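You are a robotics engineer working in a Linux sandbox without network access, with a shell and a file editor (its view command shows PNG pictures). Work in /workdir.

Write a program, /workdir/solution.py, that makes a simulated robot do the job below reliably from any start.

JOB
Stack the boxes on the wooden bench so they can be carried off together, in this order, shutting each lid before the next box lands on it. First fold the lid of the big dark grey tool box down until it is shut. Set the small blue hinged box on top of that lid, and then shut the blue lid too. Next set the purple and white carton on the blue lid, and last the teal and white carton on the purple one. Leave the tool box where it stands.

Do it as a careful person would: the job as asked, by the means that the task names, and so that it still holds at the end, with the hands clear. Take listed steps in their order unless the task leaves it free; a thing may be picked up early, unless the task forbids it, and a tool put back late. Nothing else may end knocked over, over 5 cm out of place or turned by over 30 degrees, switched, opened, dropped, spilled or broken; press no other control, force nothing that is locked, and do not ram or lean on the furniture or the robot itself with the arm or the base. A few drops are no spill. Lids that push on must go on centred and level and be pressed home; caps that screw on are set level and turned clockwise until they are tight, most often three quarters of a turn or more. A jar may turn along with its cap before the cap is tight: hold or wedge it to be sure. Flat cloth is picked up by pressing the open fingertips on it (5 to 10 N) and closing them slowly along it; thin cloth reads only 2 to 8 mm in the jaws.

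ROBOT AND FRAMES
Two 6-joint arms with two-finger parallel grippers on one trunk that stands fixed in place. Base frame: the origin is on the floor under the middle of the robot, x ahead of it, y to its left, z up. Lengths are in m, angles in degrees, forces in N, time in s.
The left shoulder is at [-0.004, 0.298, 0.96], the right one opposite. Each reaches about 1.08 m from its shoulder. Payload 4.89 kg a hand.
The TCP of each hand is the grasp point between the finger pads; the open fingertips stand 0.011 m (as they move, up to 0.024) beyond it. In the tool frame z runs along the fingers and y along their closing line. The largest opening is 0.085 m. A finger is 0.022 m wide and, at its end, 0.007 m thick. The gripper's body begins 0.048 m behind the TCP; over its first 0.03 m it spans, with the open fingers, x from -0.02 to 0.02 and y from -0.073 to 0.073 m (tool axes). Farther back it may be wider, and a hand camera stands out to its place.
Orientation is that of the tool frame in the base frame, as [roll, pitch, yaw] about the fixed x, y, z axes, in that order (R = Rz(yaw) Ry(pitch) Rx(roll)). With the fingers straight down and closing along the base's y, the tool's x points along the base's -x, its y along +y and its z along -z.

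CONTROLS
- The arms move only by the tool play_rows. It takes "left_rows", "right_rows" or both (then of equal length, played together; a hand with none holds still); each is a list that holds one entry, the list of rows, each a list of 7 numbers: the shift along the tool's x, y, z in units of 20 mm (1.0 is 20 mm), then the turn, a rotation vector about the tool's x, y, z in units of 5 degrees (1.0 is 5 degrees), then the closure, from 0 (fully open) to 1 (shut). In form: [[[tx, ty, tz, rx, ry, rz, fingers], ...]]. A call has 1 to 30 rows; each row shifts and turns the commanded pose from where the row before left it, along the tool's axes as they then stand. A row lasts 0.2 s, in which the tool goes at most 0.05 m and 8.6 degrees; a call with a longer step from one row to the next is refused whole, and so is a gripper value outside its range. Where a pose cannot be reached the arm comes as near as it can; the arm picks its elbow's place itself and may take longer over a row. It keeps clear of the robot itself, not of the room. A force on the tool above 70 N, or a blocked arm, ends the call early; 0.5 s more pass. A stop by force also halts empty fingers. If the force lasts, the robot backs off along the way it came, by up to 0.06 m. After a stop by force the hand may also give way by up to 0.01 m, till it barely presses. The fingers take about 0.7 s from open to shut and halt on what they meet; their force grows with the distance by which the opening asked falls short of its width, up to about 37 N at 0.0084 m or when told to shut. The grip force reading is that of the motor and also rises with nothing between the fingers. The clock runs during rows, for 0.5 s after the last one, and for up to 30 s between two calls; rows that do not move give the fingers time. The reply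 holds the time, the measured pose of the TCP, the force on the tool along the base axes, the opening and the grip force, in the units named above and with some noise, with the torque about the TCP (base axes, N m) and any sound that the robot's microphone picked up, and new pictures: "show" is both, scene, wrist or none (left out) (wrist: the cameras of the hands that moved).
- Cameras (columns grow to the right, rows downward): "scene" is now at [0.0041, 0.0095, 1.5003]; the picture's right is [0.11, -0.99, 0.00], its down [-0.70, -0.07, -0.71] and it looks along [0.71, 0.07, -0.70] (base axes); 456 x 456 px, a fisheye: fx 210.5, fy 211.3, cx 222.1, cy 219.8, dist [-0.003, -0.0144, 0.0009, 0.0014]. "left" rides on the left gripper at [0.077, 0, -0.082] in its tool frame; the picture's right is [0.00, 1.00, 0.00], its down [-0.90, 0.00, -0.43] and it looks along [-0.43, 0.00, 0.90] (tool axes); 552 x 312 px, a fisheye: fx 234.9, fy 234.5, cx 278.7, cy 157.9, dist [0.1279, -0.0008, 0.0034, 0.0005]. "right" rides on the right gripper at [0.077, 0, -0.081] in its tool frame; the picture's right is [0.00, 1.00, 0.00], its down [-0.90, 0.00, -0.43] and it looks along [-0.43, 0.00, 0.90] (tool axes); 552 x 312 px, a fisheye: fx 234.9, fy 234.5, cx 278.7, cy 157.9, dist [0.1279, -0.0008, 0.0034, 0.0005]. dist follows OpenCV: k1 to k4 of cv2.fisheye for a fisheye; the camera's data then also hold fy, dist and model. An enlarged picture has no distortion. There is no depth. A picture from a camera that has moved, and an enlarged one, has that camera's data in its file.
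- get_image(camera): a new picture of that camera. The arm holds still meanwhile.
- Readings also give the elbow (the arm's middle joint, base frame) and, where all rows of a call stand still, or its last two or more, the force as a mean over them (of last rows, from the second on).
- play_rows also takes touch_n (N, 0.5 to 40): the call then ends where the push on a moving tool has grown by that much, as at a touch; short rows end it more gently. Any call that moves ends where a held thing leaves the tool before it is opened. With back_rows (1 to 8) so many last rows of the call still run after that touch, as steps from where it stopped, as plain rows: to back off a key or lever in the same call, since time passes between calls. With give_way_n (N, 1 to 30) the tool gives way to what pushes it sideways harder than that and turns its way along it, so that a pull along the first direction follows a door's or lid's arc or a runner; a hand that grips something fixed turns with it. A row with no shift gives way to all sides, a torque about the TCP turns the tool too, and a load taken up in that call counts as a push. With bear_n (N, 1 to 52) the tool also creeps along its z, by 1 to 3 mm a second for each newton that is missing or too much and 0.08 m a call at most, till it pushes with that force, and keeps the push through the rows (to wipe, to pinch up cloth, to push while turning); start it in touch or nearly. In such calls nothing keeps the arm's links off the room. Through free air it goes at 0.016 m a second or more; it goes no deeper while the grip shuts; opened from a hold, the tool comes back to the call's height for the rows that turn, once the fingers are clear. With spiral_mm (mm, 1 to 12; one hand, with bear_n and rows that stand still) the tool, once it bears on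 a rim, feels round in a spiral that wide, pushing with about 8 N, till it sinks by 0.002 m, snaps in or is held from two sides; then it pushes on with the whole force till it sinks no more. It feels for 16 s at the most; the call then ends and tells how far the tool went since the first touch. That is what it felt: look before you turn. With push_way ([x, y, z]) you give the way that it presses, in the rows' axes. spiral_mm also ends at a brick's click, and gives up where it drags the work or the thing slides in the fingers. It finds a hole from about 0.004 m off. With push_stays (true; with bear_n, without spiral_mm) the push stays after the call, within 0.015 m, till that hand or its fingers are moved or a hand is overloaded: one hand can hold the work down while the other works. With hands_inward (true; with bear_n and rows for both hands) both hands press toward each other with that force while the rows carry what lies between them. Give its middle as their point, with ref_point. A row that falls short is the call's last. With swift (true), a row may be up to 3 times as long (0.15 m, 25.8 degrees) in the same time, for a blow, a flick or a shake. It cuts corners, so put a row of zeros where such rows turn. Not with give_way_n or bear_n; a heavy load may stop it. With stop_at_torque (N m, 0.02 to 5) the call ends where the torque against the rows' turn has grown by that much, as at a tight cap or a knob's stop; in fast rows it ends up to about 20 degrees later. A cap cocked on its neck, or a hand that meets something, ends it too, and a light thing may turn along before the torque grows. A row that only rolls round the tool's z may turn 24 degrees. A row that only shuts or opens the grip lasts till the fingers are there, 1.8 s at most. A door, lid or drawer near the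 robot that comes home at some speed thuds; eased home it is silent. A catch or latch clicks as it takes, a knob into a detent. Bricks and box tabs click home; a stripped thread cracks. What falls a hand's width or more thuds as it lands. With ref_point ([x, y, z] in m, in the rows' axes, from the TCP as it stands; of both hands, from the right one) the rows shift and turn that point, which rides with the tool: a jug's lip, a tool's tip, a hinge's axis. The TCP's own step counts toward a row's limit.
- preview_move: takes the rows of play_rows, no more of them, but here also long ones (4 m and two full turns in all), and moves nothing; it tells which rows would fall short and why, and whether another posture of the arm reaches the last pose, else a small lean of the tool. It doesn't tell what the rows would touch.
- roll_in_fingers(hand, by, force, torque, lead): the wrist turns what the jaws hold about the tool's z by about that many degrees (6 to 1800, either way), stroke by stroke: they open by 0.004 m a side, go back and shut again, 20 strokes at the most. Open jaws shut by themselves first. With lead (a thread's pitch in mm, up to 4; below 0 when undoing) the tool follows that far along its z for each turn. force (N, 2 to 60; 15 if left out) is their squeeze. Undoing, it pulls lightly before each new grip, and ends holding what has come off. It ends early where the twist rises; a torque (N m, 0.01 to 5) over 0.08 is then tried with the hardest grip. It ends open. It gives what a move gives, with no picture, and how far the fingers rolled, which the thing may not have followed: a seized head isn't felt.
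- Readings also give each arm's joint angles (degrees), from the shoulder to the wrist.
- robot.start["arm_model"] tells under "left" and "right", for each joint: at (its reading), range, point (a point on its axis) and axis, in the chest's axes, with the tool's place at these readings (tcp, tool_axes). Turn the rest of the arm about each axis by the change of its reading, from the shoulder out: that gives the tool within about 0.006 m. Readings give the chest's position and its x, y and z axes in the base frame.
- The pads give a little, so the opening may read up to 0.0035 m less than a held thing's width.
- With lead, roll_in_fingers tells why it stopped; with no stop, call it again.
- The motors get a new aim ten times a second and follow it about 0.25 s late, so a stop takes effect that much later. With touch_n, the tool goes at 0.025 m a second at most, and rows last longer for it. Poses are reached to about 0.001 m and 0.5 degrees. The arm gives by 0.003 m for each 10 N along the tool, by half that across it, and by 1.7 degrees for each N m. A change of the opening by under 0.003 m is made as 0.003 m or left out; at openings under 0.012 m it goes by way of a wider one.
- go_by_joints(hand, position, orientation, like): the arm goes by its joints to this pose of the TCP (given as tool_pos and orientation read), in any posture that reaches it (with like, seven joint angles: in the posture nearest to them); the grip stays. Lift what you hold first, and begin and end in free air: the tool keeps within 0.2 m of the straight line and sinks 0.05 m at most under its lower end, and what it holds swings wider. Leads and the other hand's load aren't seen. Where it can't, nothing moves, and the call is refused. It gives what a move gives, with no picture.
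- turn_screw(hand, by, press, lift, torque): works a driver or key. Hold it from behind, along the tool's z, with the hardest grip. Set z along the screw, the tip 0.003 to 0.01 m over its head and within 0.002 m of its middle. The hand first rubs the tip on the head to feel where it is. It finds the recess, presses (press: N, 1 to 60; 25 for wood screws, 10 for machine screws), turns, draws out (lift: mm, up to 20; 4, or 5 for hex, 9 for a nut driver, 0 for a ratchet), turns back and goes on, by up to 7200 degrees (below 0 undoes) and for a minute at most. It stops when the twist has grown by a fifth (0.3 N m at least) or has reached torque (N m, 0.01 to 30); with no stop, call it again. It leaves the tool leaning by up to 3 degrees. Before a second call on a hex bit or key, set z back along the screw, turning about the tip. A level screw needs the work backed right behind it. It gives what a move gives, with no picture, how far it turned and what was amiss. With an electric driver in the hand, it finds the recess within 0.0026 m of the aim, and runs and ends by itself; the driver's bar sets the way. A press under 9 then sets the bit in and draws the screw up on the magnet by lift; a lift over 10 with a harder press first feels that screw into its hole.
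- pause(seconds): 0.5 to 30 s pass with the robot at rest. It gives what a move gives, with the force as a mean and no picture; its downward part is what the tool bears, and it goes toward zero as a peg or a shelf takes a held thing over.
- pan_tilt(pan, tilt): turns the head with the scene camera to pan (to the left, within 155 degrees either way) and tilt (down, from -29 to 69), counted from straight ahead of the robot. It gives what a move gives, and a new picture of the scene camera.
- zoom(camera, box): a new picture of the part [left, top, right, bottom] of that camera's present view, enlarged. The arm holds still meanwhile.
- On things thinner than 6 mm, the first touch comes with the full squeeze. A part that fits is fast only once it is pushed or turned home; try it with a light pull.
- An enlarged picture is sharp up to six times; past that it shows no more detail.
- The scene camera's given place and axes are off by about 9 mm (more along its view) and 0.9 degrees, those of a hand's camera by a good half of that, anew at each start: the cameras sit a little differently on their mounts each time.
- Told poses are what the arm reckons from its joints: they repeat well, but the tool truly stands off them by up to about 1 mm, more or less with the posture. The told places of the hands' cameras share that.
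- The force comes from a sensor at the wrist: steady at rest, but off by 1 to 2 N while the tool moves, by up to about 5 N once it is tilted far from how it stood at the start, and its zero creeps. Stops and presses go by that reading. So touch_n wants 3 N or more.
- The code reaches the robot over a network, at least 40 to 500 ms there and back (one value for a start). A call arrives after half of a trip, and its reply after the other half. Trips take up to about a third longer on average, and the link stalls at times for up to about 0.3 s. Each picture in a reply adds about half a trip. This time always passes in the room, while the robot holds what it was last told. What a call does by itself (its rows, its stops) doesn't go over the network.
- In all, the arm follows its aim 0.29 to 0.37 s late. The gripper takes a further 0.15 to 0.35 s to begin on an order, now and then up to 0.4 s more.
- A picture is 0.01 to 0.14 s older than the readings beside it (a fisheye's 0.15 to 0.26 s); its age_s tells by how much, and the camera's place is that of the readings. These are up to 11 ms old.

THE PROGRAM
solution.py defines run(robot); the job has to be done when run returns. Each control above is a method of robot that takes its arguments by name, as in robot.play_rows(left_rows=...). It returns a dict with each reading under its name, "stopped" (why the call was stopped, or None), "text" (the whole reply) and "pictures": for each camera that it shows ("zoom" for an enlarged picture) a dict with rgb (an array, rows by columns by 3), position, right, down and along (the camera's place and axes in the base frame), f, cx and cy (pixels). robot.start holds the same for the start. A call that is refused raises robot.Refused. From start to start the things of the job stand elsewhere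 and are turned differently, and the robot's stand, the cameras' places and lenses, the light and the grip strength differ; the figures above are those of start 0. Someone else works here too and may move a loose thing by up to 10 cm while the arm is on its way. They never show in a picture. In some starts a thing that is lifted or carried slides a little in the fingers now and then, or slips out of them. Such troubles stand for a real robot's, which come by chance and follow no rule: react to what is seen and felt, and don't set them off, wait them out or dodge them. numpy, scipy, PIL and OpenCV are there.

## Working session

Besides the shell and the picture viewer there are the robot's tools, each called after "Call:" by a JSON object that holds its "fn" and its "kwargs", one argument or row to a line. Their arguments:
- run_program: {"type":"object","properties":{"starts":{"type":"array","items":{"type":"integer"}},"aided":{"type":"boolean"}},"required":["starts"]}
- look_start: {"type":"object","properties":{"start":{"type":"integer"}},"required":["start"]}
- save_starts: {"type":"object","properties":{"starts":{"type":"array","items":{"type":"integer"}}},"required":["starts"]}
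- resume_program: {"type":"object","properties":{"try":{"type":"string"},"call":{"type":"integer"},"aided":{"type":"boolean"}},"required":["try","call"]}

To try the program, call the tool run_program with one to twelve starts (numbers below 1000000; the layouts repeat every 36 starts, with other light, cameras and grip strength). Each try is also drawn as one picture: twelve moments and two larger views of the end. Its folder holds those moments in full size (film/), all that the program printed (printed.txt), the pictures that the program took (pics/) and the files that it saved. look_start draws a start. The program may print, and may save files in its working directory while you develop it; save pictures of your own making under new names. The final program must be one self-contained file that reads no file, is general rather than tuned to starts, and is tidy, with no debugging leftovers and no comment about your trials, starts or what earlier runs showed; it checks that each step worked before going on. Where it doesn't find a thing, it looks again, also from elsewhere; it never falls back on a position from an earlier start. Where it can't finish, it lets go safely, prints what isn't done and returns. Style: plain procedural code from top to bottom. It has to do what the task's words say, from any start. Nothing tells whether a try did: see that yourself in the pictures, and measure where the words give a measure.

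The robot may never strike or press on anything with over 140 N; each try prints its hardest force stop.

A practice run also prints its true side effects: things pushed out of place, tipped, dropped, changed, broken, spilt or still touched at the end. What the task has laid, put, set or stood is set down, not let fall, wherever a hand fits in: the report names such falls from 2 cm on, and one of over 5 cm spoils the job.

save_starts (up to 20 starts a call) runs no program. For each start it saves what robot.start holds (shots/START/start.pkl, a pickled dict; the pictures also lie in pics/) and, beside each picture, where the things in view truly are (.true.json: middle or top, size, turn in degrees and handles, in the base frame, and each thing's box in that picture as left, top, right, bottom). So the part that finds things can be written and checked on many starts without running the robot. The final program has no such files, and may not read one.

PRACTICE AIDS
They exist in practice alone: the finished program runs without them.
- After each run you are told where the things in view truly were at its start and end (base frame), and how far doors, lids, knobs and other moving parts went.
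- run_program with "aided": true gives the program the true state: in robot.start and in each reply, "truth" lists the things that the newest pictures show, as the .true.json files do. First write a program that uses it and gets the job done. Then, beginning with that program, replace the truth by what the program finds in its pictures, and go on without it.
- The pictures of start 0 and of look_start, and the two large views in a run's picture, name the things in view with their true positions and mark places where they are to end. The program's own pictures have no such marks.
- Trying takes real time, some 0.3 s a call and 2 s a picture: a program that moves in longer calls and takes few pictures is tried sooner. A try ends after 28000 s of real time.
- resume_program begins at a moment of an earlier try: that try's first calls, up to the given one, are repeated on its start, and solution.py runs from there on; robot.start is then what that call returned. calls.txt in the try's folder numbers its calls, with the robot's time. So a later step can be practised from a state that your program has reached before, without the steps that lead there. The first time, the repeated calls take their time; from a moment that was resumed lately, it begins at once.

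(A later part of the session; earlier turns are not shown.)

```bash
cd /workdir && cat src/10_head.py src/15_things.py src/20_arm.py src/30_move.py
```

```text
"""Shut the tool box and stack the blue hinged box, the purple carton and the teal carton on it."""
import itertools

import numpy as np
import cv2
from scipy.ndimage import binary_fill_holes, map_coordinates
from scipy.optimize import least_squares, minimize
from scipy.spatial.transform import Rotation

UP = np.array([0.0, 0.0, 1.0])
SIDE = {'left': 1.0, 'right': -1.0}
BENCH_Z = 0.9

# Arm and hand (m).
SHOULDER = np.array([0.06, 0.42, 0.96])
UPPER_ARM, FOREARM, WRIST_SIDE, WRIST_LINK, HAND = 0.425, 0.392, 0.134, 0.1, 0.242
OPEN = 0.085


class Unfinished(Exception):
    """A step of the job cannot be done."""


# ---------------------------------------------------------------- geometry

def turn(axis, degrees):
    """Rotation matrix about the x, y or z axis."""
    c, s = np.cos(np.radians(degrees)), np.sin(np.radians(degrees))
    return np.array({'x': [[1, 0, 0], [0, c, -s], [0, s, c]],
                     'y': [[c, 0, s], [0, 1, 0], [-s, 0, c]],
                     'z': [[c, -s, 0], [s, c, 0], [0, 0, 1]]}[axis])


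def spin(vector):
    """Rotation matrix of a rotation vector."""
    return cv2.Rodrigues(np.array(vector, float))[0]


def unit(v):
    return np.array(v, float) / np.linalg.norm(v)


def pose(p, R=np.eye(3)):
    T = np.eye(4)
    T[:3, :3], T[:3, 3] = R, p
    return T


def inverse(T):
    return pose(-T[:3, :3].T @ T[:3, 3], T[:3, :3].T)


def apply(T, points):
    return np.asarray(points, float) @ T[:3, :3].T + T[:3, 3]


def shifted(T, shift):
    return pose(T[:3, 3] + shift, T[:3, :3])


def backed(T, distance):
    """The tool pose drawn back along its fingers."""
    return shifted(T, -distance * T[:3, 2])


def yaw_of(T):
    return np.degrees(np.arctan2(T[1, 0], T[0, 0]))


def wrap(degrees):
    return (degrees + 180) % 360 - 180


def difference(A, B):
    """Distance (m) and angle (degrees) between two poses."""
    cosine = (np.trace(A[:3, :3].T @ B[:3, :3]) - 1) / 2
    return np.linalg.norm(A[:3, 3] - B[:3, 3]), np.degrees(np.arccos(np.clip(cosine, -1, 1)))


def pointing(heading=0.0, lean=0.0, roll=0.0):
    """Tool axes: fingers down, leant toward the heading, then rolled about themselves."""
    return turn('z', heading) @ turn('y', 180 - lean) @ turn('z', roll)


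def between(A, B, step, degrees=7.5):
    """Evenly spaced poses after A up to B."""
    distance, angle = difference(A, B)
    n = max(1, int(np.ceil(max(distance / step, angle / degrees))))
    vector = Rotation.from_matrix(A[:3, :3].T @ B[:3, :3]).as_rotvec()
    return [pose(A[:3, 3] + (B[:3, 3] - A[:3, 3]) * k / n, A[:3, :3] @ spin(vector * k / n))
            for k in range(1, n + 1)]


def through(poses, step, degrees=7.5):
    return [T for A, B in zip(poses, poses[1:]) for T in between(A, B, step, degrees)]



# ---------------------------------------------------------------- the things
# A thing's frame lies in the middle of its foot with z up. A box has its hinge toward +x,
# a carton its length along x and its white stripe toward -y.

TOOL_BOX, BLUE_BOX, PURPLE, TEAL = 'tool box', 'blue box', 'purple carton', 'teal carton'
ORDER = [TOOL_BOX, BLUE_BOX, PURPLE, TEAL]
SIZE = {TOOL_BOX: (0.104, 0.2, 0.123), BLUE_BOX: (0.069, 0.105, 0.043),
        PURPLE: (0.045, 0.03, 0.045), TEAL: (0.045, 0.03, 0.045)}      # half x, half y, height
HINGE = {TOOL_BOX: (0.106, 0, 0.124), BLUE_BOX: (0.071, 0, 0.045)}
LID_DEPTH = {TOOL_BOX: 0.055, BLUE_BOX: 0.03}
TAPER = {TOOL_BOX: 0.008, BLUE_BOX: 0.004}
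LID_OPEN = 105.0
HANDLE = (0.011, 0.085, 0.019)
STRIPE = 0.017


def lid_frame(name, angle):
    """The lid's frame on its hinge: it reaches along -x, and its top faces +z."""
    return pose(HINGE[name], turn('y', angle))


def top_of(name):
    """Height of the flat top of a shut box or a carton."""
    return HINGE[name][2] + LID_DEPTH[name] if name in HINGE else SIZE[name][2]


def ring(half_x, half_y, z, radius=0.0):
    """Points round a level rectangle with rounded corners."""
    return np.array([[sx * (half_x - radius + radius * np.cos(a)), sy * (half_y - radius + radius * np.sin(a)), z]
                     for sx in (1, -1) for sy in (1, -1) for a in np.radians([0, 30, 60, 90] if radius else [0])])


def solids(name, angle=0.0):
    """The thing's convex parts as point sets in its own frame, the lid last."""
    x, y, z = SIZE[name]
    if name not in HINGE:
        return [np.vstack([ring(x, y, 0), ring(x, y, z)])]
    taper, depth, corner = TAPER[name], LID_DEPTH[name], 0.018
    body = np.vstack([ring(x - taper, y - taper, 0, corner), ring(x, y, z, corner)])
    lid = np.vstack([ring(x, y, 0, corner), ring(x, y, depth - 0.008, corner), ring(x - 0.006, y - 0.006, depth, corner)])
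    return [body, apply(lid_frame(name, angle), lid - [HINGE[name][0], 0, 0])]


def block(T, low, high):
    """An obstacle: the box from corner low to corner high in the frame T."""
    low, high = np.array(low, float), np.array(high, float)
    return inverse(T @ pose((low + high) / 2)), (high - low) / 2


BENCH = block(np.eye(4), [0.5, -1.0, 0.5], [1.6, 1.5, BENCH_Z])


def blocks_of(name, T, angle=0.0):
    """The thing as obstacles, its body first."""
    x, y, z = SIZE[name]
    found = [block(T, [-x, -y, 0], [x, y, z])]
    if name in HINGE:
        lid, middle, depth = T @ lid_frame(name, angle), -HINGE[name][0], LID_DEPTH[name]
        found.append(block(lid, [middle - x - 0.008, -y, 0], [0, y, depth]))
        if name == TOOL_BOX:
            found.append(block(lid, [middle - HANDLE[0], -HANDLE[1], depth],
                               [middle + HANDLE[0], HANDLE[1], depth + HANDLE[2]]))
    return found


def skin(name, angle=0.0):
    """Points over the thing's surface in its own frame, as balls of no size."""
    points = []
    for into, half in blocks_of(name, np.eye(4), angle):
        lines = [np.linspace(-h, h, int(h / 0.018) + 2) for h in half]
        points.append(apply(inverse(into), np.stack(np.meshgrid(*lines), axis=-1).reshape(-1, 3)))
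    points = np.vstack(points)
    return np.column_stack([points, np.zeros(len(points))])


def standing(x, y, yaw, z=BENCH_Z):
    return pose([x, y, z], turn('z', yaw))


def obstacles(state, but=()):
    """The furniture and the things, as far as they have been seen."""
    blocks = list(state['furniture'])
    for name, T in state['at'].items():
        if name not in but:
            blocks += blocks_of(name, T, state['lid'].get(name, 0.0))
    return blocks

# ---------------------------------------------------------------- arm model

def arm_frames(hand, q):
    """Tool pose and link points for joint angles in degrees."""
    s = SIDE[hand]
    heading, upper, lower = np.radians([-s * q[0], q[1], q[1] + q[2]])
    pitch, swing, roll = np.radians([q[3] - q[1] - q[2], q[4], s * q[5]])
    ahead = np.array([np.cos(heading), np.sin(heading), 0])
    left = np.array([-ahead[1], ahead[0], 0])
    shoulder = SHOULDER * [1, s, 1]
    elbow = shoulder + UPPER_ARM * (np.sin(upper) * ahead + np.cos(upper) * UP)
    wrist1 = elbow + FOREARM * (np.sin(lower) * ahead + np.cos(lower) * UP)
    link = np.cos(pitch) * ahead + np.sin(pitch) * UP
    wrist2 = wrist1 - s * WRIST_SIDE * left
    wrist3 = wrist2 + WRIST_LINK * link
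    across = np.sin(pitch) * ahead - np.cos(pitch) * UP
    z = np.sin(swing) * across - s * np.cos(swing) * left
    third = np.sin(swing) * left + s * np.cos(swing) * across
    x = -np.cos(roll) * link - np.sin(roll) * third
    tool = pose(wrist3 + HAND * z, np.column_stack([x, np.cross(z, x), z]))
    return tool, (elbow, wrist1, wrist2, wrist3, link, z, s * left)


def joints_for(hand, T, least_bend=16.0):
    """Joint angles for a tool pose with the elbow up, or None where it is out of easy reach."""
    s = SIDE[hand]
    z = T[:3, 2]
    wrist = T[:3, 3] - HAND * z - SHOULDER * [1, s, 1]
    radius = np.hypot(wrist[0], wrist[1])
    if radius < 0.2:
        return None
    heading = np.arctan2(wrist[1], wrist[0]) + s * np.arcsin(WRIST_SIDE / radius)
    c, n = np.cos(heading), np.sin(heading)
    z_ahead, z_left = c * z[0] + n * z[1], c * z[1] - n * z[0]
    pitch = np.arctan2(z_ahead, -z[2])
    link = np.array([c * np.cos(pitch), n * np.cos(pitch), np.sin(pitch)])
    wrist = wrist - WRIST_LINK * link
    out, high = c * wrist[0] + n * wrist[1], wrist[2]
    cosine = (out ** 2 + high ** 2 - UPPER_ARM ** 2 - FOREARM ** 2) / (2 * UPPER_ARM * FOREARM)
    if not -0.85 < cosine < np.cos(np.radians(least_bend)) or abs(z_left) > 0.9:
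        return None
    bend = np.arccos(cosine)
    upper = np.arctan2(out, high) - np.arctan2(FOREARM * np.sin(bend), UPPER_ARM + FOREARM * cosine)
    roll = s * np.arctan2(-link @ T[:3, 1], -link @ T[:3, 0])
    q = np.degrees([-s * heading, upper, bend, pitch + upper + bend, np.arccos(-s * z_left), roll])
    return q if abs(q[5]) < 170 and q[3] < 265 else None


def tip_ahead(width):
    """How far the fingertips stand beyond the TCP at this opening."""
    sine = width / 2 / 0.057 - 0.087
    return 0.011 + 0.057 * (np.sqrt(1 - sine ** 2) - 0.7524)


def finger_balls(width):
    """Balls (x, y, z, radius in the tool frame) that cover the two pads."""
    tip = tip_ahead(width)
    return np.array([[x, s * (width / 2 + r), tip - back, r]
                     for s in (1, -1) for x in (-0.007, 0.007)
                     for back, r in ((0.004, 0.004), (0.017, 0.005), (0.03, 0.007))])


def body_balls(width):
    """Balls that cover the finger links, the gripper's body and its camera."""
    links = [[x, s * (width / 2 + 0.012), tip_ahead(width) - 0.047, 0.012]
             for s in (1, -1) for x in (-0.008, 0.008)]
    span = 0.028 + 0.33 * width
    palm = [[0, y * span, -0.066, 0.021] for y in (-1, -0.5, 0, 0.5, 1)]
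    knuckles = [[0, s * 0.045, -0.092, 0.022] for s in (1, -1)]
    trunk = [[0, 0, z, 0.042] for z in (-0.112, -0.14, -0.17, -0.2)]
    camera = [[0.083, 0, -0.095, 0.024], [0.06, 0, -0.125, 0.016]]
    return np.array(links + palm + knuckles + trunk + camera)


def arm_balls(hand, q):
    elbow, wrist1, wrist2, wrist3, link, z, outward = arm_frames(hand, q)[1]
    balls = [[*(elbow + (wrist1 - elbow) * k), 0.054] for k in (0.2, 0.35, 0.5, 0.65, 0.8)]
    balls += [[*p, 0.062] for p in (wrist1 + 0.02 * outward, wrist1 - 0.04 * outward, wrist2 - 0.025 * link,
                                    wrist2 + 0.03 * link, wrist3, wrist3 - 0.025 * z)]
    return np.array(balls + [[*elbow, 0.07]])


def gaps(balls, obstacle):
    """The distance from each ball to a block."""
    into, half = obstacle
    outside = np.abs(apply(into, balls[:, :3])) - half
    return np.linalg.norm(np.maximum(outside, 0), axis=1) + np.minimum(outside.max(axis=1), 0) - balls[:, 3]


def gap(balls, blocks):
    """The smallest distance from the balls to the blocks."""
    return min((gaps(balls, obstacle).min(initial=1.0) for obstacle in blocks), default=1.0)


def swept(balls, poses):
    """The balls, given in a moving frame, at each of its poses."""
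    return np.vstack([np.column_stack([apply(T, balls[:, :3]), balls[:, 3]]) for T in poses])


def joints_along(hand, poses):
    """Joint angles for each pose, or None where the arm cannot follow them."""
    joints = []
    for T in poses:
        q = joints_for(hand, T)
        if q is None or (joints and np.abs(q - joints[-1]).max() > 90):
            return None
        joints.append(q)
    return joints


def clearance(hand, poses, width, blocks, touched=()):
    """The smallest gap along the poses, or -1 out of reach. The pads may meet the touched blocks."""
    joints = joints_along(hand, poses)
    if joints is None:
        return -1.0
    rest_of_arm = np.vstack([swept(body_balls(width), poses)] + [arm_balls(hand, q) for q in joints])
    return min(gap(swept(finger_balls(width), poses), blocks), gap(rest_of_arm, [*blocks, *touched]))

# ---------------------------------------------------------------- moving

def measured(state, hand):
    reply = state['reply']
    R = Rotation.from_euler('xyz', reply[hand + '_orientation'], degrees=True).as_matrix()
    return pose(reply[hand + '_tool_pos'], R)


def opening(state, hand):
    return state['reply'][hand + '_grip_width']


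def force(state, hand):
    return np.array(state['reply'][hand + '_ft_force'])


def play(state, hand, poses, widths=None, **options):
    """Play one row for each pose. Returns why the move was stopped, or None."""
    widths = np.broadcast_to(state['width'][hand] if widths is None else widths, len(poses))
    for first in range(0, len(poses), 30):
        rows, A = [], state['aim'][hand]
        for B, width in zip(poses[first:first + 30], widths[first:first + 30]):
            step = inverse(A) @ B
            vector = Rotation.from_matrix(step[:3, :3]).as_rotvec(degrees=True)
            closure = np.clip(1 - width / OPEN, 0, 1)
            rows.append([float(v) for v in (*(step[:3, 3] / 0.02), *(vector / 5), closure)])
            A, state['width'][hand] = B, float(width)
        reply = state['reply'] = state['robot'].play_rows(**{hand + '_rows': [rows]}, **options)
        state['heard'] += ' '.join(line for line in reply['text'].split('\n') if line.startswith('heard'))
        state['aim'][hand] = measured(state, hand) if reply['stopped'] else A
        if reply['stopped']:
            return reply['stopped']
    return None


def slide(state, hand, *goals, step=0.02, **options):
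    """Move in straight lines through the goals."""
    return play(state, hand, through([state['aim'][hand], *goals], step), **options)


def rest(state, hand, width=None, rows=3):
    """Hold still, with the fingers going to the width; the force reading is then a mean."""
    return play(state, hand, [state['aim'][hand]] * rows, width)


def settle(state, hand):
    """In free air, take up any difference between the aim and where the tool stands."""
    aim, now = state['aim'][hand], measured(state, hand)
    distance, angle = difference(aim, now)
    if distance > 0.002 or angle > 1.0:
        state['aim'][hand] = now
        slide(state, hand, aim)


def joint_path(hand, corners, step=0.04):
    """Tool poses along straight lines in joint space."""
    poses = []
    for a, b in zip(corners, corners[1:]):
        n = max(1, int(np.abs(b - a).max() / 6) + 1)
        poses += [arm_frames(hand, a + (b - a) * k / n)[0] for k in range(1, n + 1)]
    return through([arm_frames(hand, corners[0])[0]] + poses, step)


def find_path(hand, start, goal, width, blocks):
    """Poses that take the empty hand clear of the blocks from start to goal, or None."""
    a, b = joints_for(hand, start, 2.0), joints_for(hand, goal)
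    if a is None or b is None:
        return None
    wanted = min(0.035, *(clearance(hand, [T], width, blocks) - 0.002 for T in (start, goal)))
    chance = np.random.default_rng(0)
    for attempt in range(300):
        corners = [a, b]
        if attempt:
            draw = min(1.0, 0.2 + attempt / 40)
            shares = [chance.random()] if attempt % 2 else [0.25 * chance.random(), 1 - 0.25 * chance.random()]
            corners[1:1] = [a + (b - a) * share + draw * chance.normal([0, -22, 12, -5, 0, 0], [10, 12, 15, 15, 8, 0])
                            for share in shares]
        poses = joint_path(hand, corners)[:-1] + [goal]
        if clearance(hand, poses, width, blocks) >= wanted:
            return poses
    return None


def travel(state, hand, goal, width=OPEN):
    """Take the empty hand to the goal, round all that is known to stand in the room."""
    widest = max(width, opening(state, hand))
    path = find_path(hand, state['aim'][hand], goal, widest, obstacles(state))
    if path is None:
        raise Unfinished('the %s hand finds no clear way' % hand)
    stopped = play(state, hand, through([state['aim'][hand]] + path, 0.045, 8.2), width)
    if stopped:
        raise Unfinished('the %s hand was stopped on its way (%s)' % (hand, stopped))
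    settle(state, hand)


def park(state, hand):
    """Put the hand aside, out of the other arm's way and out of the head camera's view of the bench."""
    home = pose([0.42, 0.66 * SIDE[hand], 1.36], pointing())
    if difference(state['aim'][hand], home)[0] > 0.01:
        travel(state, hand, home)


def use(state, hand):
    """Make room for this hand."""
    park(state, 'left' if hand == 'right' else 'right')
```

```bash
cd /workdir && cat src/40_see.py src/45_find.py
```

```text
# ---------------------------------------------------------------- seeing

HUES = {BLUE_BOX: (205, 241, 0.27), PURPLE: (246, 310, 0.15), TEAL: (150, 197, 0.15), 'chest': (80, 148, 0.3)}
BENCH_GRID = np.array([[x, y, BENCH_Z + 0.01] for x in np.arange(0.55, 1.2, 0.008) for y in np.arange(-0.85, 0.85, 0.008)])


def camera_pose(picture):
    return pose(picture['position'], np.column_stack([picture['right'], picture['down'], picture['along']]))


def look(state, camera, points):
    """An enlarged view round the points, by the head's camera ('scene') or that of a hand."""
    lens = state['lens'][camera]
    if camera == 'scene':
        eye = camera_pose(lens)
    else:
        rest(state, camera, rows=1)
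        eye = measured(state, camera) @ state['seat'][camera]
    seen = apply(inverse(eye), points)
    aside = np.linalg.norm(seen[:, :2], axis=1, keepdims=True) + 1e-9
    angle = np.arctan2(aside, seen[:, 2:])
    pixels = [lens['cx'], lens['cy']] + lens['f'] * angle * (1 + lens['dist'][0] * angle ** 2) * seen[:, :2] / aside
    size = np.array(lens['rgb'].shape[1::-1])
    side = np.clip(np.ptp(pixels, axis=0).max() + 16, 90, size.min())
    corner = np.clip((pixels.min(axis=0) + pixels.max(axis=0) - side) / 2, 0, size - side)
    box = [int(v) for v in (*corner, *(corner + side))]
    picture = state['robot'].zoom(camera=camera, box=box)['pictures']['zoom']
    rgb = cv2.GaussianBlur(picture['rgb'], (0, 0), 0.8)
    return {'rgb': rgb, 'hsv': cv2.cvtColor(rgb.astype(np.float32) / 255, cv2.COLOR_RGB2HSV),
            'eye': camera_pose(picture) @ state['correction'][camera],
            'f': picture['f'], 'middle': np.array([picture['cx'], picture['cy']]),
            'fingers': [] if camera == 'scene' else finger_solids(measured(state, camera), opening(state, camera))}


def finger_solids(tool, width):
    """Convex parts that enclose the gripper as the hand's camera sees it."""
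    tip, parts = tip_ahead(width), [np.vstack([ring(0.022, 0.07, -0.048), ring(0.038, 0.07, -0.08)])]
    for s in (1, -1):
        for near, far, half, inner, outer in ((tip - 0.04, tip, 0.011, 0, 0.008), (-0.05, tip - 0.011, 0.009, 0, 0.016),
                                              (-0.05, tip - 0.036, 0.02, -0.006, 0.03)):
            parts.append([[x, s * (width / 2 + y), z] for x in (-half, half) for y in (inner, outer) for z in (near, far)])
        parts.append(parts[-1] + [[x, s * y, -0.055] for x in (-0.02, 0.02) for y in (0.01, 0.073)])
    return [apply(tool, points) for points in parts]


def project(view, points):
    seen = (points - view['eye'][:3, 3]) @ view['eye'][:3, :3]
    return seen[:, :2] / np.maximum(seen[:, 2:], 0.01) * view['f'] + view['middle']


def on_plane(view, pixels, z):
    """Where the lines of sight through the pixels meet the level plane at height z."""
    eye = view['eye']
    rays = (np.array(pixels, float) - view['middle']) / view['f'] @ eye[:3, :2].T + eye[:3, 2]
    return eye[:3, 3] + rays * (z - eye[2, 3]) / np.minimum(rays[..., 2:], -0.01)


def paint(view, parts):
    """The filled outline of convex parts, 255 inside."""
    canvas = np.zeros(view['rgb'].shape[:2], np.uint8)
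    for points in parts:
        corners = (np.clip(project(view, points), -2e4, 2e4) * 16).astype(np.int32)
        cv2.fillConvexPoly(canvas, cv2.convexHull(corners), 255, cv2.LINE_AA, 4)
    return canvas


def morph(image, operation, size):
    size = int(size) // 2 * 2 + 1
    return cv2.morphologyEx(image.astype(np.uint8) if image.dtype == bool else image, operation, np.ones((size, size)))


def coloured(view, name):
    """The pixels that have the thing's colour."""
    hue, saturation, value = cv2.split(view['hsv'])
    if name == TOOL_BOX:
        return (value < 0.45 * np.percentile(value, 85)) & ((saturation < 0.33) | (saturation * value < 0.04))
    low, high, least = HUES[name]
    return binary_fill_holes((hue > low) & (hue < high) & (saturation > least) & (saturation * value > 0.035))


def sight_gap(eye, points, blocks):
    """How near the lines of sight from the eye to the points come to the blocks."""
    along = np.vstack([points + (eye - points) * k for k in np.linspace(0.04, 0.9, 16)])
    return gap(np.column_stack([along, np.zeros(len(along))]), blocks)


def covered(state, view, names):
    """The pixels that the fingers and these things take up."""
    parts = [apply(state['at'][name], points) for name in names for points in solids(name, state['lid'].get(name, 0))]
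    return morph(paint(view, parts + view['fingers']), cv2.MORPH_DILATE, 7) > 0


def fit(view, mask, hidden, parts, place, starts, steps, stripe=None):
    """The values for which place(values) puts the parts best on the mask.

    Also returns how well they fit (0 to 1) and what share of them is in sight.
    A stripe is a patch on the parts that is white instead.
    """
    weights = np.where(mask, 0.7, np.where(hidden, -0.02, -0.3)).astype(np.float32)
    layers = [(parts, weights)]
    if stripe is not None:
        blue = view['rgb'][..., 2].astype(np.float32)
        round_it = (morph(mask, cv2.MORPH_DILATE, 51) > morph(mask, cv2.MORPH_DILATE, 11)) & ~hidden
        whiter = np.clip(blue / np.percentile(blue[round_it], 70) - 1, -0.2, 0.2) if round_it.any() else 0 * blue
        layers.append(([stripe], np.where(mask, -0.3, np.where(hidden, 0, whiter)).astype(np.float32) - weights))

    def cost(values):
        T, total = place(values), 0.0
        for group, worth in layers:
            canvas = paint(view, [apply(T, points) for points in group])
            x, y, w, h = cv2.boundingRect(canvas)
            total -= np.vdot(worth[y:y + h, x:x + w], canvas[y:y + h, x:x + w].astype(np.float32))
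        return float(total)

    def improve(values, scale, rounds):
        simplex = np.vstack([values, values + np.diag(steps) * scale])
        return minimize(cost, values, method='Nelder-Mead', options={'initial_simplex': simplex, 'maxfev': rounds}).x

    tries = [improve(np.array(start, float), 1.0, 80) for start in sorted(starts, key=cost)[:8]]
    best = improve(improve(min(tries, key=cost), 0.5, 130), -0.2, 100)
    placed = [apply(place(best), points) for points in parts]
    inside = paint(view, placed) > 127
    shown = inside & (mask | ~hidden)
    if stripe is None:
        hits = (inside & mask).sum()
    else:
        hits = (shown & (morph(mask, cv2.MORPH_CLOSE, 0.2 * np.sqrt(inside.sum()) + 1) > 0)
                | shown & (paint(view, [apply(place(best), stripe)]) > 127)).sum()
    astray = (mask & ~inside & (morph(inside, cv2.MORPH_DILATE, 41) > 0)).sum()
    corners = project(view, np.vstack(placed))
    framed = ((corners > 0) & (corners < mask.shape[::-1])).all(axis=1).mean()
    return best, hits / max(1, shown.sum() + astray), framed * shown.sum() / max(1, inside.sum())


def fit_thing(state, view, name, mask, place, starts, steps):
    """Fit the thing's shape, allowing for what stands in front of it."""
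    x, y, z = SIZE[name]
    parts = solids(name, state['lid'].get(name, 0))[:1 if name == TOOL_BOX else 2]
    corners = apply(place(np.array(starts[0], float)), np.vstack([ring(x, y, 0.4 * z), ring(x, y, z)]))
    before = [other for other, T in state['at'].items() if other != name
              and sight_gap(view['eye'][:3, 3], corners, blocks_of(other, T, state['lid'].get(other, 0))) < 0.002]
    stripe = None if name in HINGE else ring(x, STRIPE / 2, z) + [0, STRIPE / 2 - y, 0]
    return fit(view, mask, covered(state, view, before), parts, place, starts, steps, stripe)


def levels(state, name, point=None, margin=0.0):
    """Heights of what the thing may stand on; with a point, only of those under it."""
    heights = [BENCH_Z]
    for other in ORDER[:ORDER.index(name)]:
        if other in state['at'] and not state['lid'].get(other, 0):
            T = state['at'][other]
            if point is None or np.all(np.abs(apply(inverse(T), point)[:2]) < np.add(SIZE[other][:2], margin)):
                heights.append(T[2, 3] + top_of(other))
    return heights


def search(state, view, name):
    """The best pose for the thing in this view, how well it fits and what share of it is in sight."""
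    mask = coloured(view, name)
    if name == TOOL_BOX:
        mask &= ~covered(state, view, [])
    solid = morph(mask, cv2.MORPH_OPEN, 9 if name == TOOL_BOX else 3)
    count, labels, stats, middles = cv2.connectedComponentsWithStats(morph(solid, cv2.MORPH_CLOSE, 0 if name in HINGE else 25))
    best = (None, 0.0, 0.0)
    for label in 1 + np.argsort(-stats[1:, cv2.CC_STAT_AREA])[:3]:
        for z in levels(state, name):
            middle = on_plane(view, middles[label], z + 0.7 * SIZE[name][2])
            pixel = np.linalg.norm(middle - view['eye'][:3, 3]) / view['f']
            if (stats[label, cv2.CC_STAT_AREA] * pixel ** 2 < 0.5 * SIZE[name][0] * SIZE[name][1]
                    or not 0.52 < middle[0] < 1.2 or abs(middle[1]) > 0.9 or z not in levels(state, name, middle, 0.03)):
                continue
            starts = [[*middle[:2], yaw] for yaw in ((0, -15, 15) if name == TOOL_BOX else range(0, 360, 15))]
            if name == BLUE_BOX and state['lid'][name]:
                starts = [[*standing(*start)[:2] @ [-0.04, 0, 0, 1], start[2]] for start in starts]
            if name in state['at']:
                starts.append([*state['at'][name][:2, 3], yaw_of(state['at'][name])])
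            near = mask & (morph(labels == label, cv2.MORPH_DILATE, 0.06 / pixel) > 0)
            values, quality, seen = fit_thing(state, view, name, near, lambda v: standing(*v, z), starts, [0.012, 0.012, 10])
            if quality * min(1, seen + 0.4) > best[1] * min(1, best[2] + 0.4):
                best = (standing(*values, z), quality, seen)
    return best


def map_clutter(state, view):
    """Note where this view shows tools and the like on the bench, and where it shows none."""
    _, saturation, value = cv2.split(view['hsv'])
    tools = morph((value < 0.36 * np.percentile(value, 85)) | (saturation > 0.56), cv2.MORPH_OPEN, 3)
    known = morph(covered(state, view, state['at']), cv2.MORPH_DILATE, 9) > 0
    u, v = np.round(project(view, BENCH_GRID)).astype(int).T
    cells = np.flatnonzero((u >= 0) & (v >= 0) & (u < tools.shape[1]) & (v < tools.shape[0]))
    cells = cells[~known[v[cells], u[cells]]]
    state['clutter'][cells] = tools[v[cells], u[cells]]
    for name, T in state['at'].items():
        shade = 0.008 + 0.3 * SIZE[name][2]
        state['clutter'][np.all(np.abs(apply(inverse(T), BENCH_GRID)) < np.add(SIZE[name], shade), axis=1)] = 0


def calibrate(state, hand):
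    """Correct the place of the hand's camera by the outline of its open fingers against the wall."""
    edge = np.array([point for y in (0.0427, -0.0427) for point in
                     [[-0.0107, y, z] for z in (0.001, -0.006, -0.013)] + [[x, y, 0.011] for x in (-0.004, 0, 0.004)]
                     + [[0.0088, y * k, 0.011] for k in (1.05, 1.08, 1.12)]])
    spread = np.array([0.003, 0.003, 0.006, 0.005, 0.005, 0.005])
    for lean, z in ((65, 1.45), (80, 1.5)):
        travel(state, hand, pose([0.55, 0.55 * SIDE[hand], z], pointing(0, lean)))
        view = look(state, hand, apply(state['aim'][hand], edge * [1, 1.35, 1]))
        points = apply(measured(state, hand), edge)
        grey = view['rgb'].mean(axis=2)
        u, v = project(view, points).mean(axis=0).astype(int)
        dark = (grey < 0.62 * np.median(grey[v - 40:v + 40, u - 60:u + 60])).astype(np.uint8)
        outside = cv2.distanceTransform(1 - dark, cv2.DIST_L2, 0) - cv2.distanceTransform(dark, cv2.DIST_L2, 0)
        outside = cv2.GaussianBlur(outside, (0, 0), 1.0).astype(float)

        def correction(values):
            return pose((values * spread)[:3], spin((values * spread)[3:]))

        def misses(values):
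            pixels = project(dict(view, eye=view['eye'] @ correction(values)), points)
            return np.append(map_coordinates(outside, pixels.T[::-1], order=1, mode='nearest') / 0.7, values)

        result = least_squares(misses, np.zeros(6), loss='soft_l1', f_scale=2)
        if np.abs(result.fun[:len(edge)]).max() < 3:
            state['correction'][hand] = correction(result.x)
            return


# ---------------------------------------------------------------- finding things

def region(x0, x1, y0, y1, z0=BENCH_Z, z1=BENCH_Z + 0.1):
    return np.array([[x, y, z] for x in (x0, x1) for y in (y0, y1) for z in (z0, z1)])


def head_views(state):
    """The bench from the head, in three parts, with the hands aside."""
    for hand in SIDE:
        park(state, hand)
    return [look(state, 'scene', points) for points in
            (region(0.58, 1.0, -0.3, 0.42, z1=1.05), region(0.56, 1.1, 0.1, 0.8), region(0.58, 1.05, -0.75, -0.1))]


def spot(state, views, name):
    """Note where the views show the thing. Returns whether they do."""
    T, quality, seen = max((search(state, view, name) for view in views), key=lambda found: found[1] * min(1, found[2] + 0.4))
    if quality > 0.6:
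        state['at'][name] = T
    return quality > 0.6


def viewpoints(state, hand, points, distance, blocks):
    """Tool poses from which the hand's camera sees the points, the best first, each from another side."""
    target = points.mean(axis=0)
    ahead = np.degrees(np.arctan2(target[1] - SIDE[hand] * SHOULDER[1], target[0]))
    sight, options = unit([-0.2, 0, 1]), []
    for heading, lean, roll, far in itertools.product((0, -35, 35, -70, 70), (0, 15, 30, 45), range(-135, 181, 45),
                                                      (0, 0.05, 0.11, 0.18)):
        R = pointing(ahead + heading, lean, roll)
        eye = target - R @ sight * (distance + far)
        tool = pose(eye - R @ state['seat'][hand][:3, 3], R)
        if (lean or not heading) and joints_for(hand, tool, 25.0) is not None:
            slant = np.degrees(np.arccos(-(R @ sight)[2]))
            screened = 0.01 - min(0.01, sight_gap(eye, points, blocks))
            options.append((abs(slant - 22) + abs(roll) / 25 + 180 * far + 3000 * screened, eye, tool))
    used = []
    for _, eye, tool in sorted(options, key=lambda option: option[0]):
        if all(np.linalg.norm(eye - other) > 0.3 * distance for other in used) \
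                and clearance(hand, [tool], OPEN, obstacles(state)) > 0.03:
            used.append(eye)
            yield tool


def inspect(state, hand, name):
    """Measure the thing by the hand's camera, near where it was last seen. Returns whether it is there."""
    x, y, z = SIZE[name]
    use(state, hand)
    for attempt in range(3):
        T = state['at'][name]
        height = z if name == TOOL_BOX else top_of(name) if not state['lid'].get(name, 0) else 0.09
        distance = 0.13 + 1.25 * max(x, y) + 0.07 * attempt * (name not in HINGE)
        choices = list(itertools.islice(viewpoints(state, hand, apply(T, ring(x, y, height)), distance,
                                                   obstacles(state, [name])), attempt + 1))
        if not choices:
            return False
        travel(state, hand, choices[-1])
        wide = 0.06 + 0.06 * attempt
        view = look(state, hand, apply(T, np.vstack([ring(x + wide, y + wide, 0), ring(x + wide, y + wide, height)])))
        found, quality, seen = search(state, view, name)
        if quality > 0.6:
            state['at'][name] = found
        if quality > 0.78 and seen > 0.6:
            for other in (PURPLE, TEAL):
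                if other != name and (other not in state['at'] or state['at'][other][2, 3] == BENCH_Z):
                    found, quality, seen = search(state, view, other)
                    if quality > 0.78 and (seen > 0.8 or other not in state['at']):
                        state['at'][other] = found
            map_clutter(state, view)
            return True
    return False


def nearer_hand(state, name):
    return 'right' if name in state['at'] and state['at'][name][1, 3] < state['at'][TOOL_BOX][1, 3] - 0.1 else 'left'


def searching_views(state, name):
    """Views in which to look for a thing: from the head, round the tool box, and over the whole bench."""
    yield head_views(state)
    for place in ((0.2, 0.16), (0.05, 0.4), (0.2, -0.12), (0, -0.42), (-0.12, 0)) if TOOL_BOX in state['at'] else ():
        hand, T = 'left' if place[1] >= 0 else 'right', state['at'][TOOL_BOX] @ pose([*place, 0])
        use(state, hand)
        for tool in itertools.islice(viewpoints(state, hand, apply(T, ring(0.03, 0.03, 0.045)), 0.36, obstacles(state)), 2):
            travel(state, hand, tool)
            yield [look(state, hand, apply(T, ring(0.2, 0.2, 0)))]
    for hand, side in SIDE.items():
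        use(state, hand)
        travel(state, hand, pose([0.5, 0.25 * side, 1.4], pointing(0, 50)))
        yield [look(state, hand, region(0.6, 1.1, -0.3 * side, 0.7 * side))]


def find(state, hand, name):
    """Measure the thing, looking for it all over the bench if need be."""
    if name in state['at'] and inspect(state, hand, name):
        return
    state['at'].pop(name, None)
    for views in searching_views(state, name):
        if spot(state, views, name) and inspect(state, nearer_hand(state, name), name):
            return
        state['at'].pop(name, None)
    raise Unfinished('the %s is not to be found' % name)


def survey(state):
    """Calibrate the cameras and note where the things and the furniture stand."""
    state['lens']['scene'] = state['robot'].pan_tilt(pan=0, tilt=33)['pictures']['scene']
    for hand in SIDE:
        calibrate(state, hand)
        park(state, hand)
    views = head_views(state)
    spot(state, views, TOOL_BOX)
    find(state, 'left', TOOL_BOX)

    # The tool box is now known exactly, and tells how far the head's camera is off.
    starts = [[x, y, 0] for x in (0, -0.04, 0.04) for y in (0, -0.03, 0.03)]
    shift, quality, _ = fit_thing(state, views[0], TOOL_BOX, coloured(views[0], TOOL_BOX),
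                                  lambda v: shifted(state['at'][TOOL_BOX], v), starts, [0.01, 0.01, 0.01])
    if quality > 0.75:
        state['correction']['scene'] = state['correction']['scene'] @ pose(-shift @ views[0]['eye'][:3, :3])
        views = [dict(view, eye=shifted(view['eye'], -shift)) for view in views]
    for name in ORDER[1:]:
        if name not in state['at']:
            spot(state, views, name)
    for view in views:
        map_clutter(state, view)

    # Behind the things stand a green chest on the right and, farther back, a shelf on the left.
    green = np.argwhere(morph(coloured(views[2], 'chest'), cv2.MORPH_OPEN, 3))[:, ::-1]
    if len(green) > 500:
        front = np.percentile(on_plane(views[2], green, BENCH_Z)[:, 0], 0.5)
        state['furniture'] = [BENCH, block(np.eye(4), [front - 0.025, -0.9, 0], [1.6, 0, 1.27]),
                              block(np.eye(4), [front + 0.09, 0, 1.08], [1.6, 1.5, 1.45])]
```

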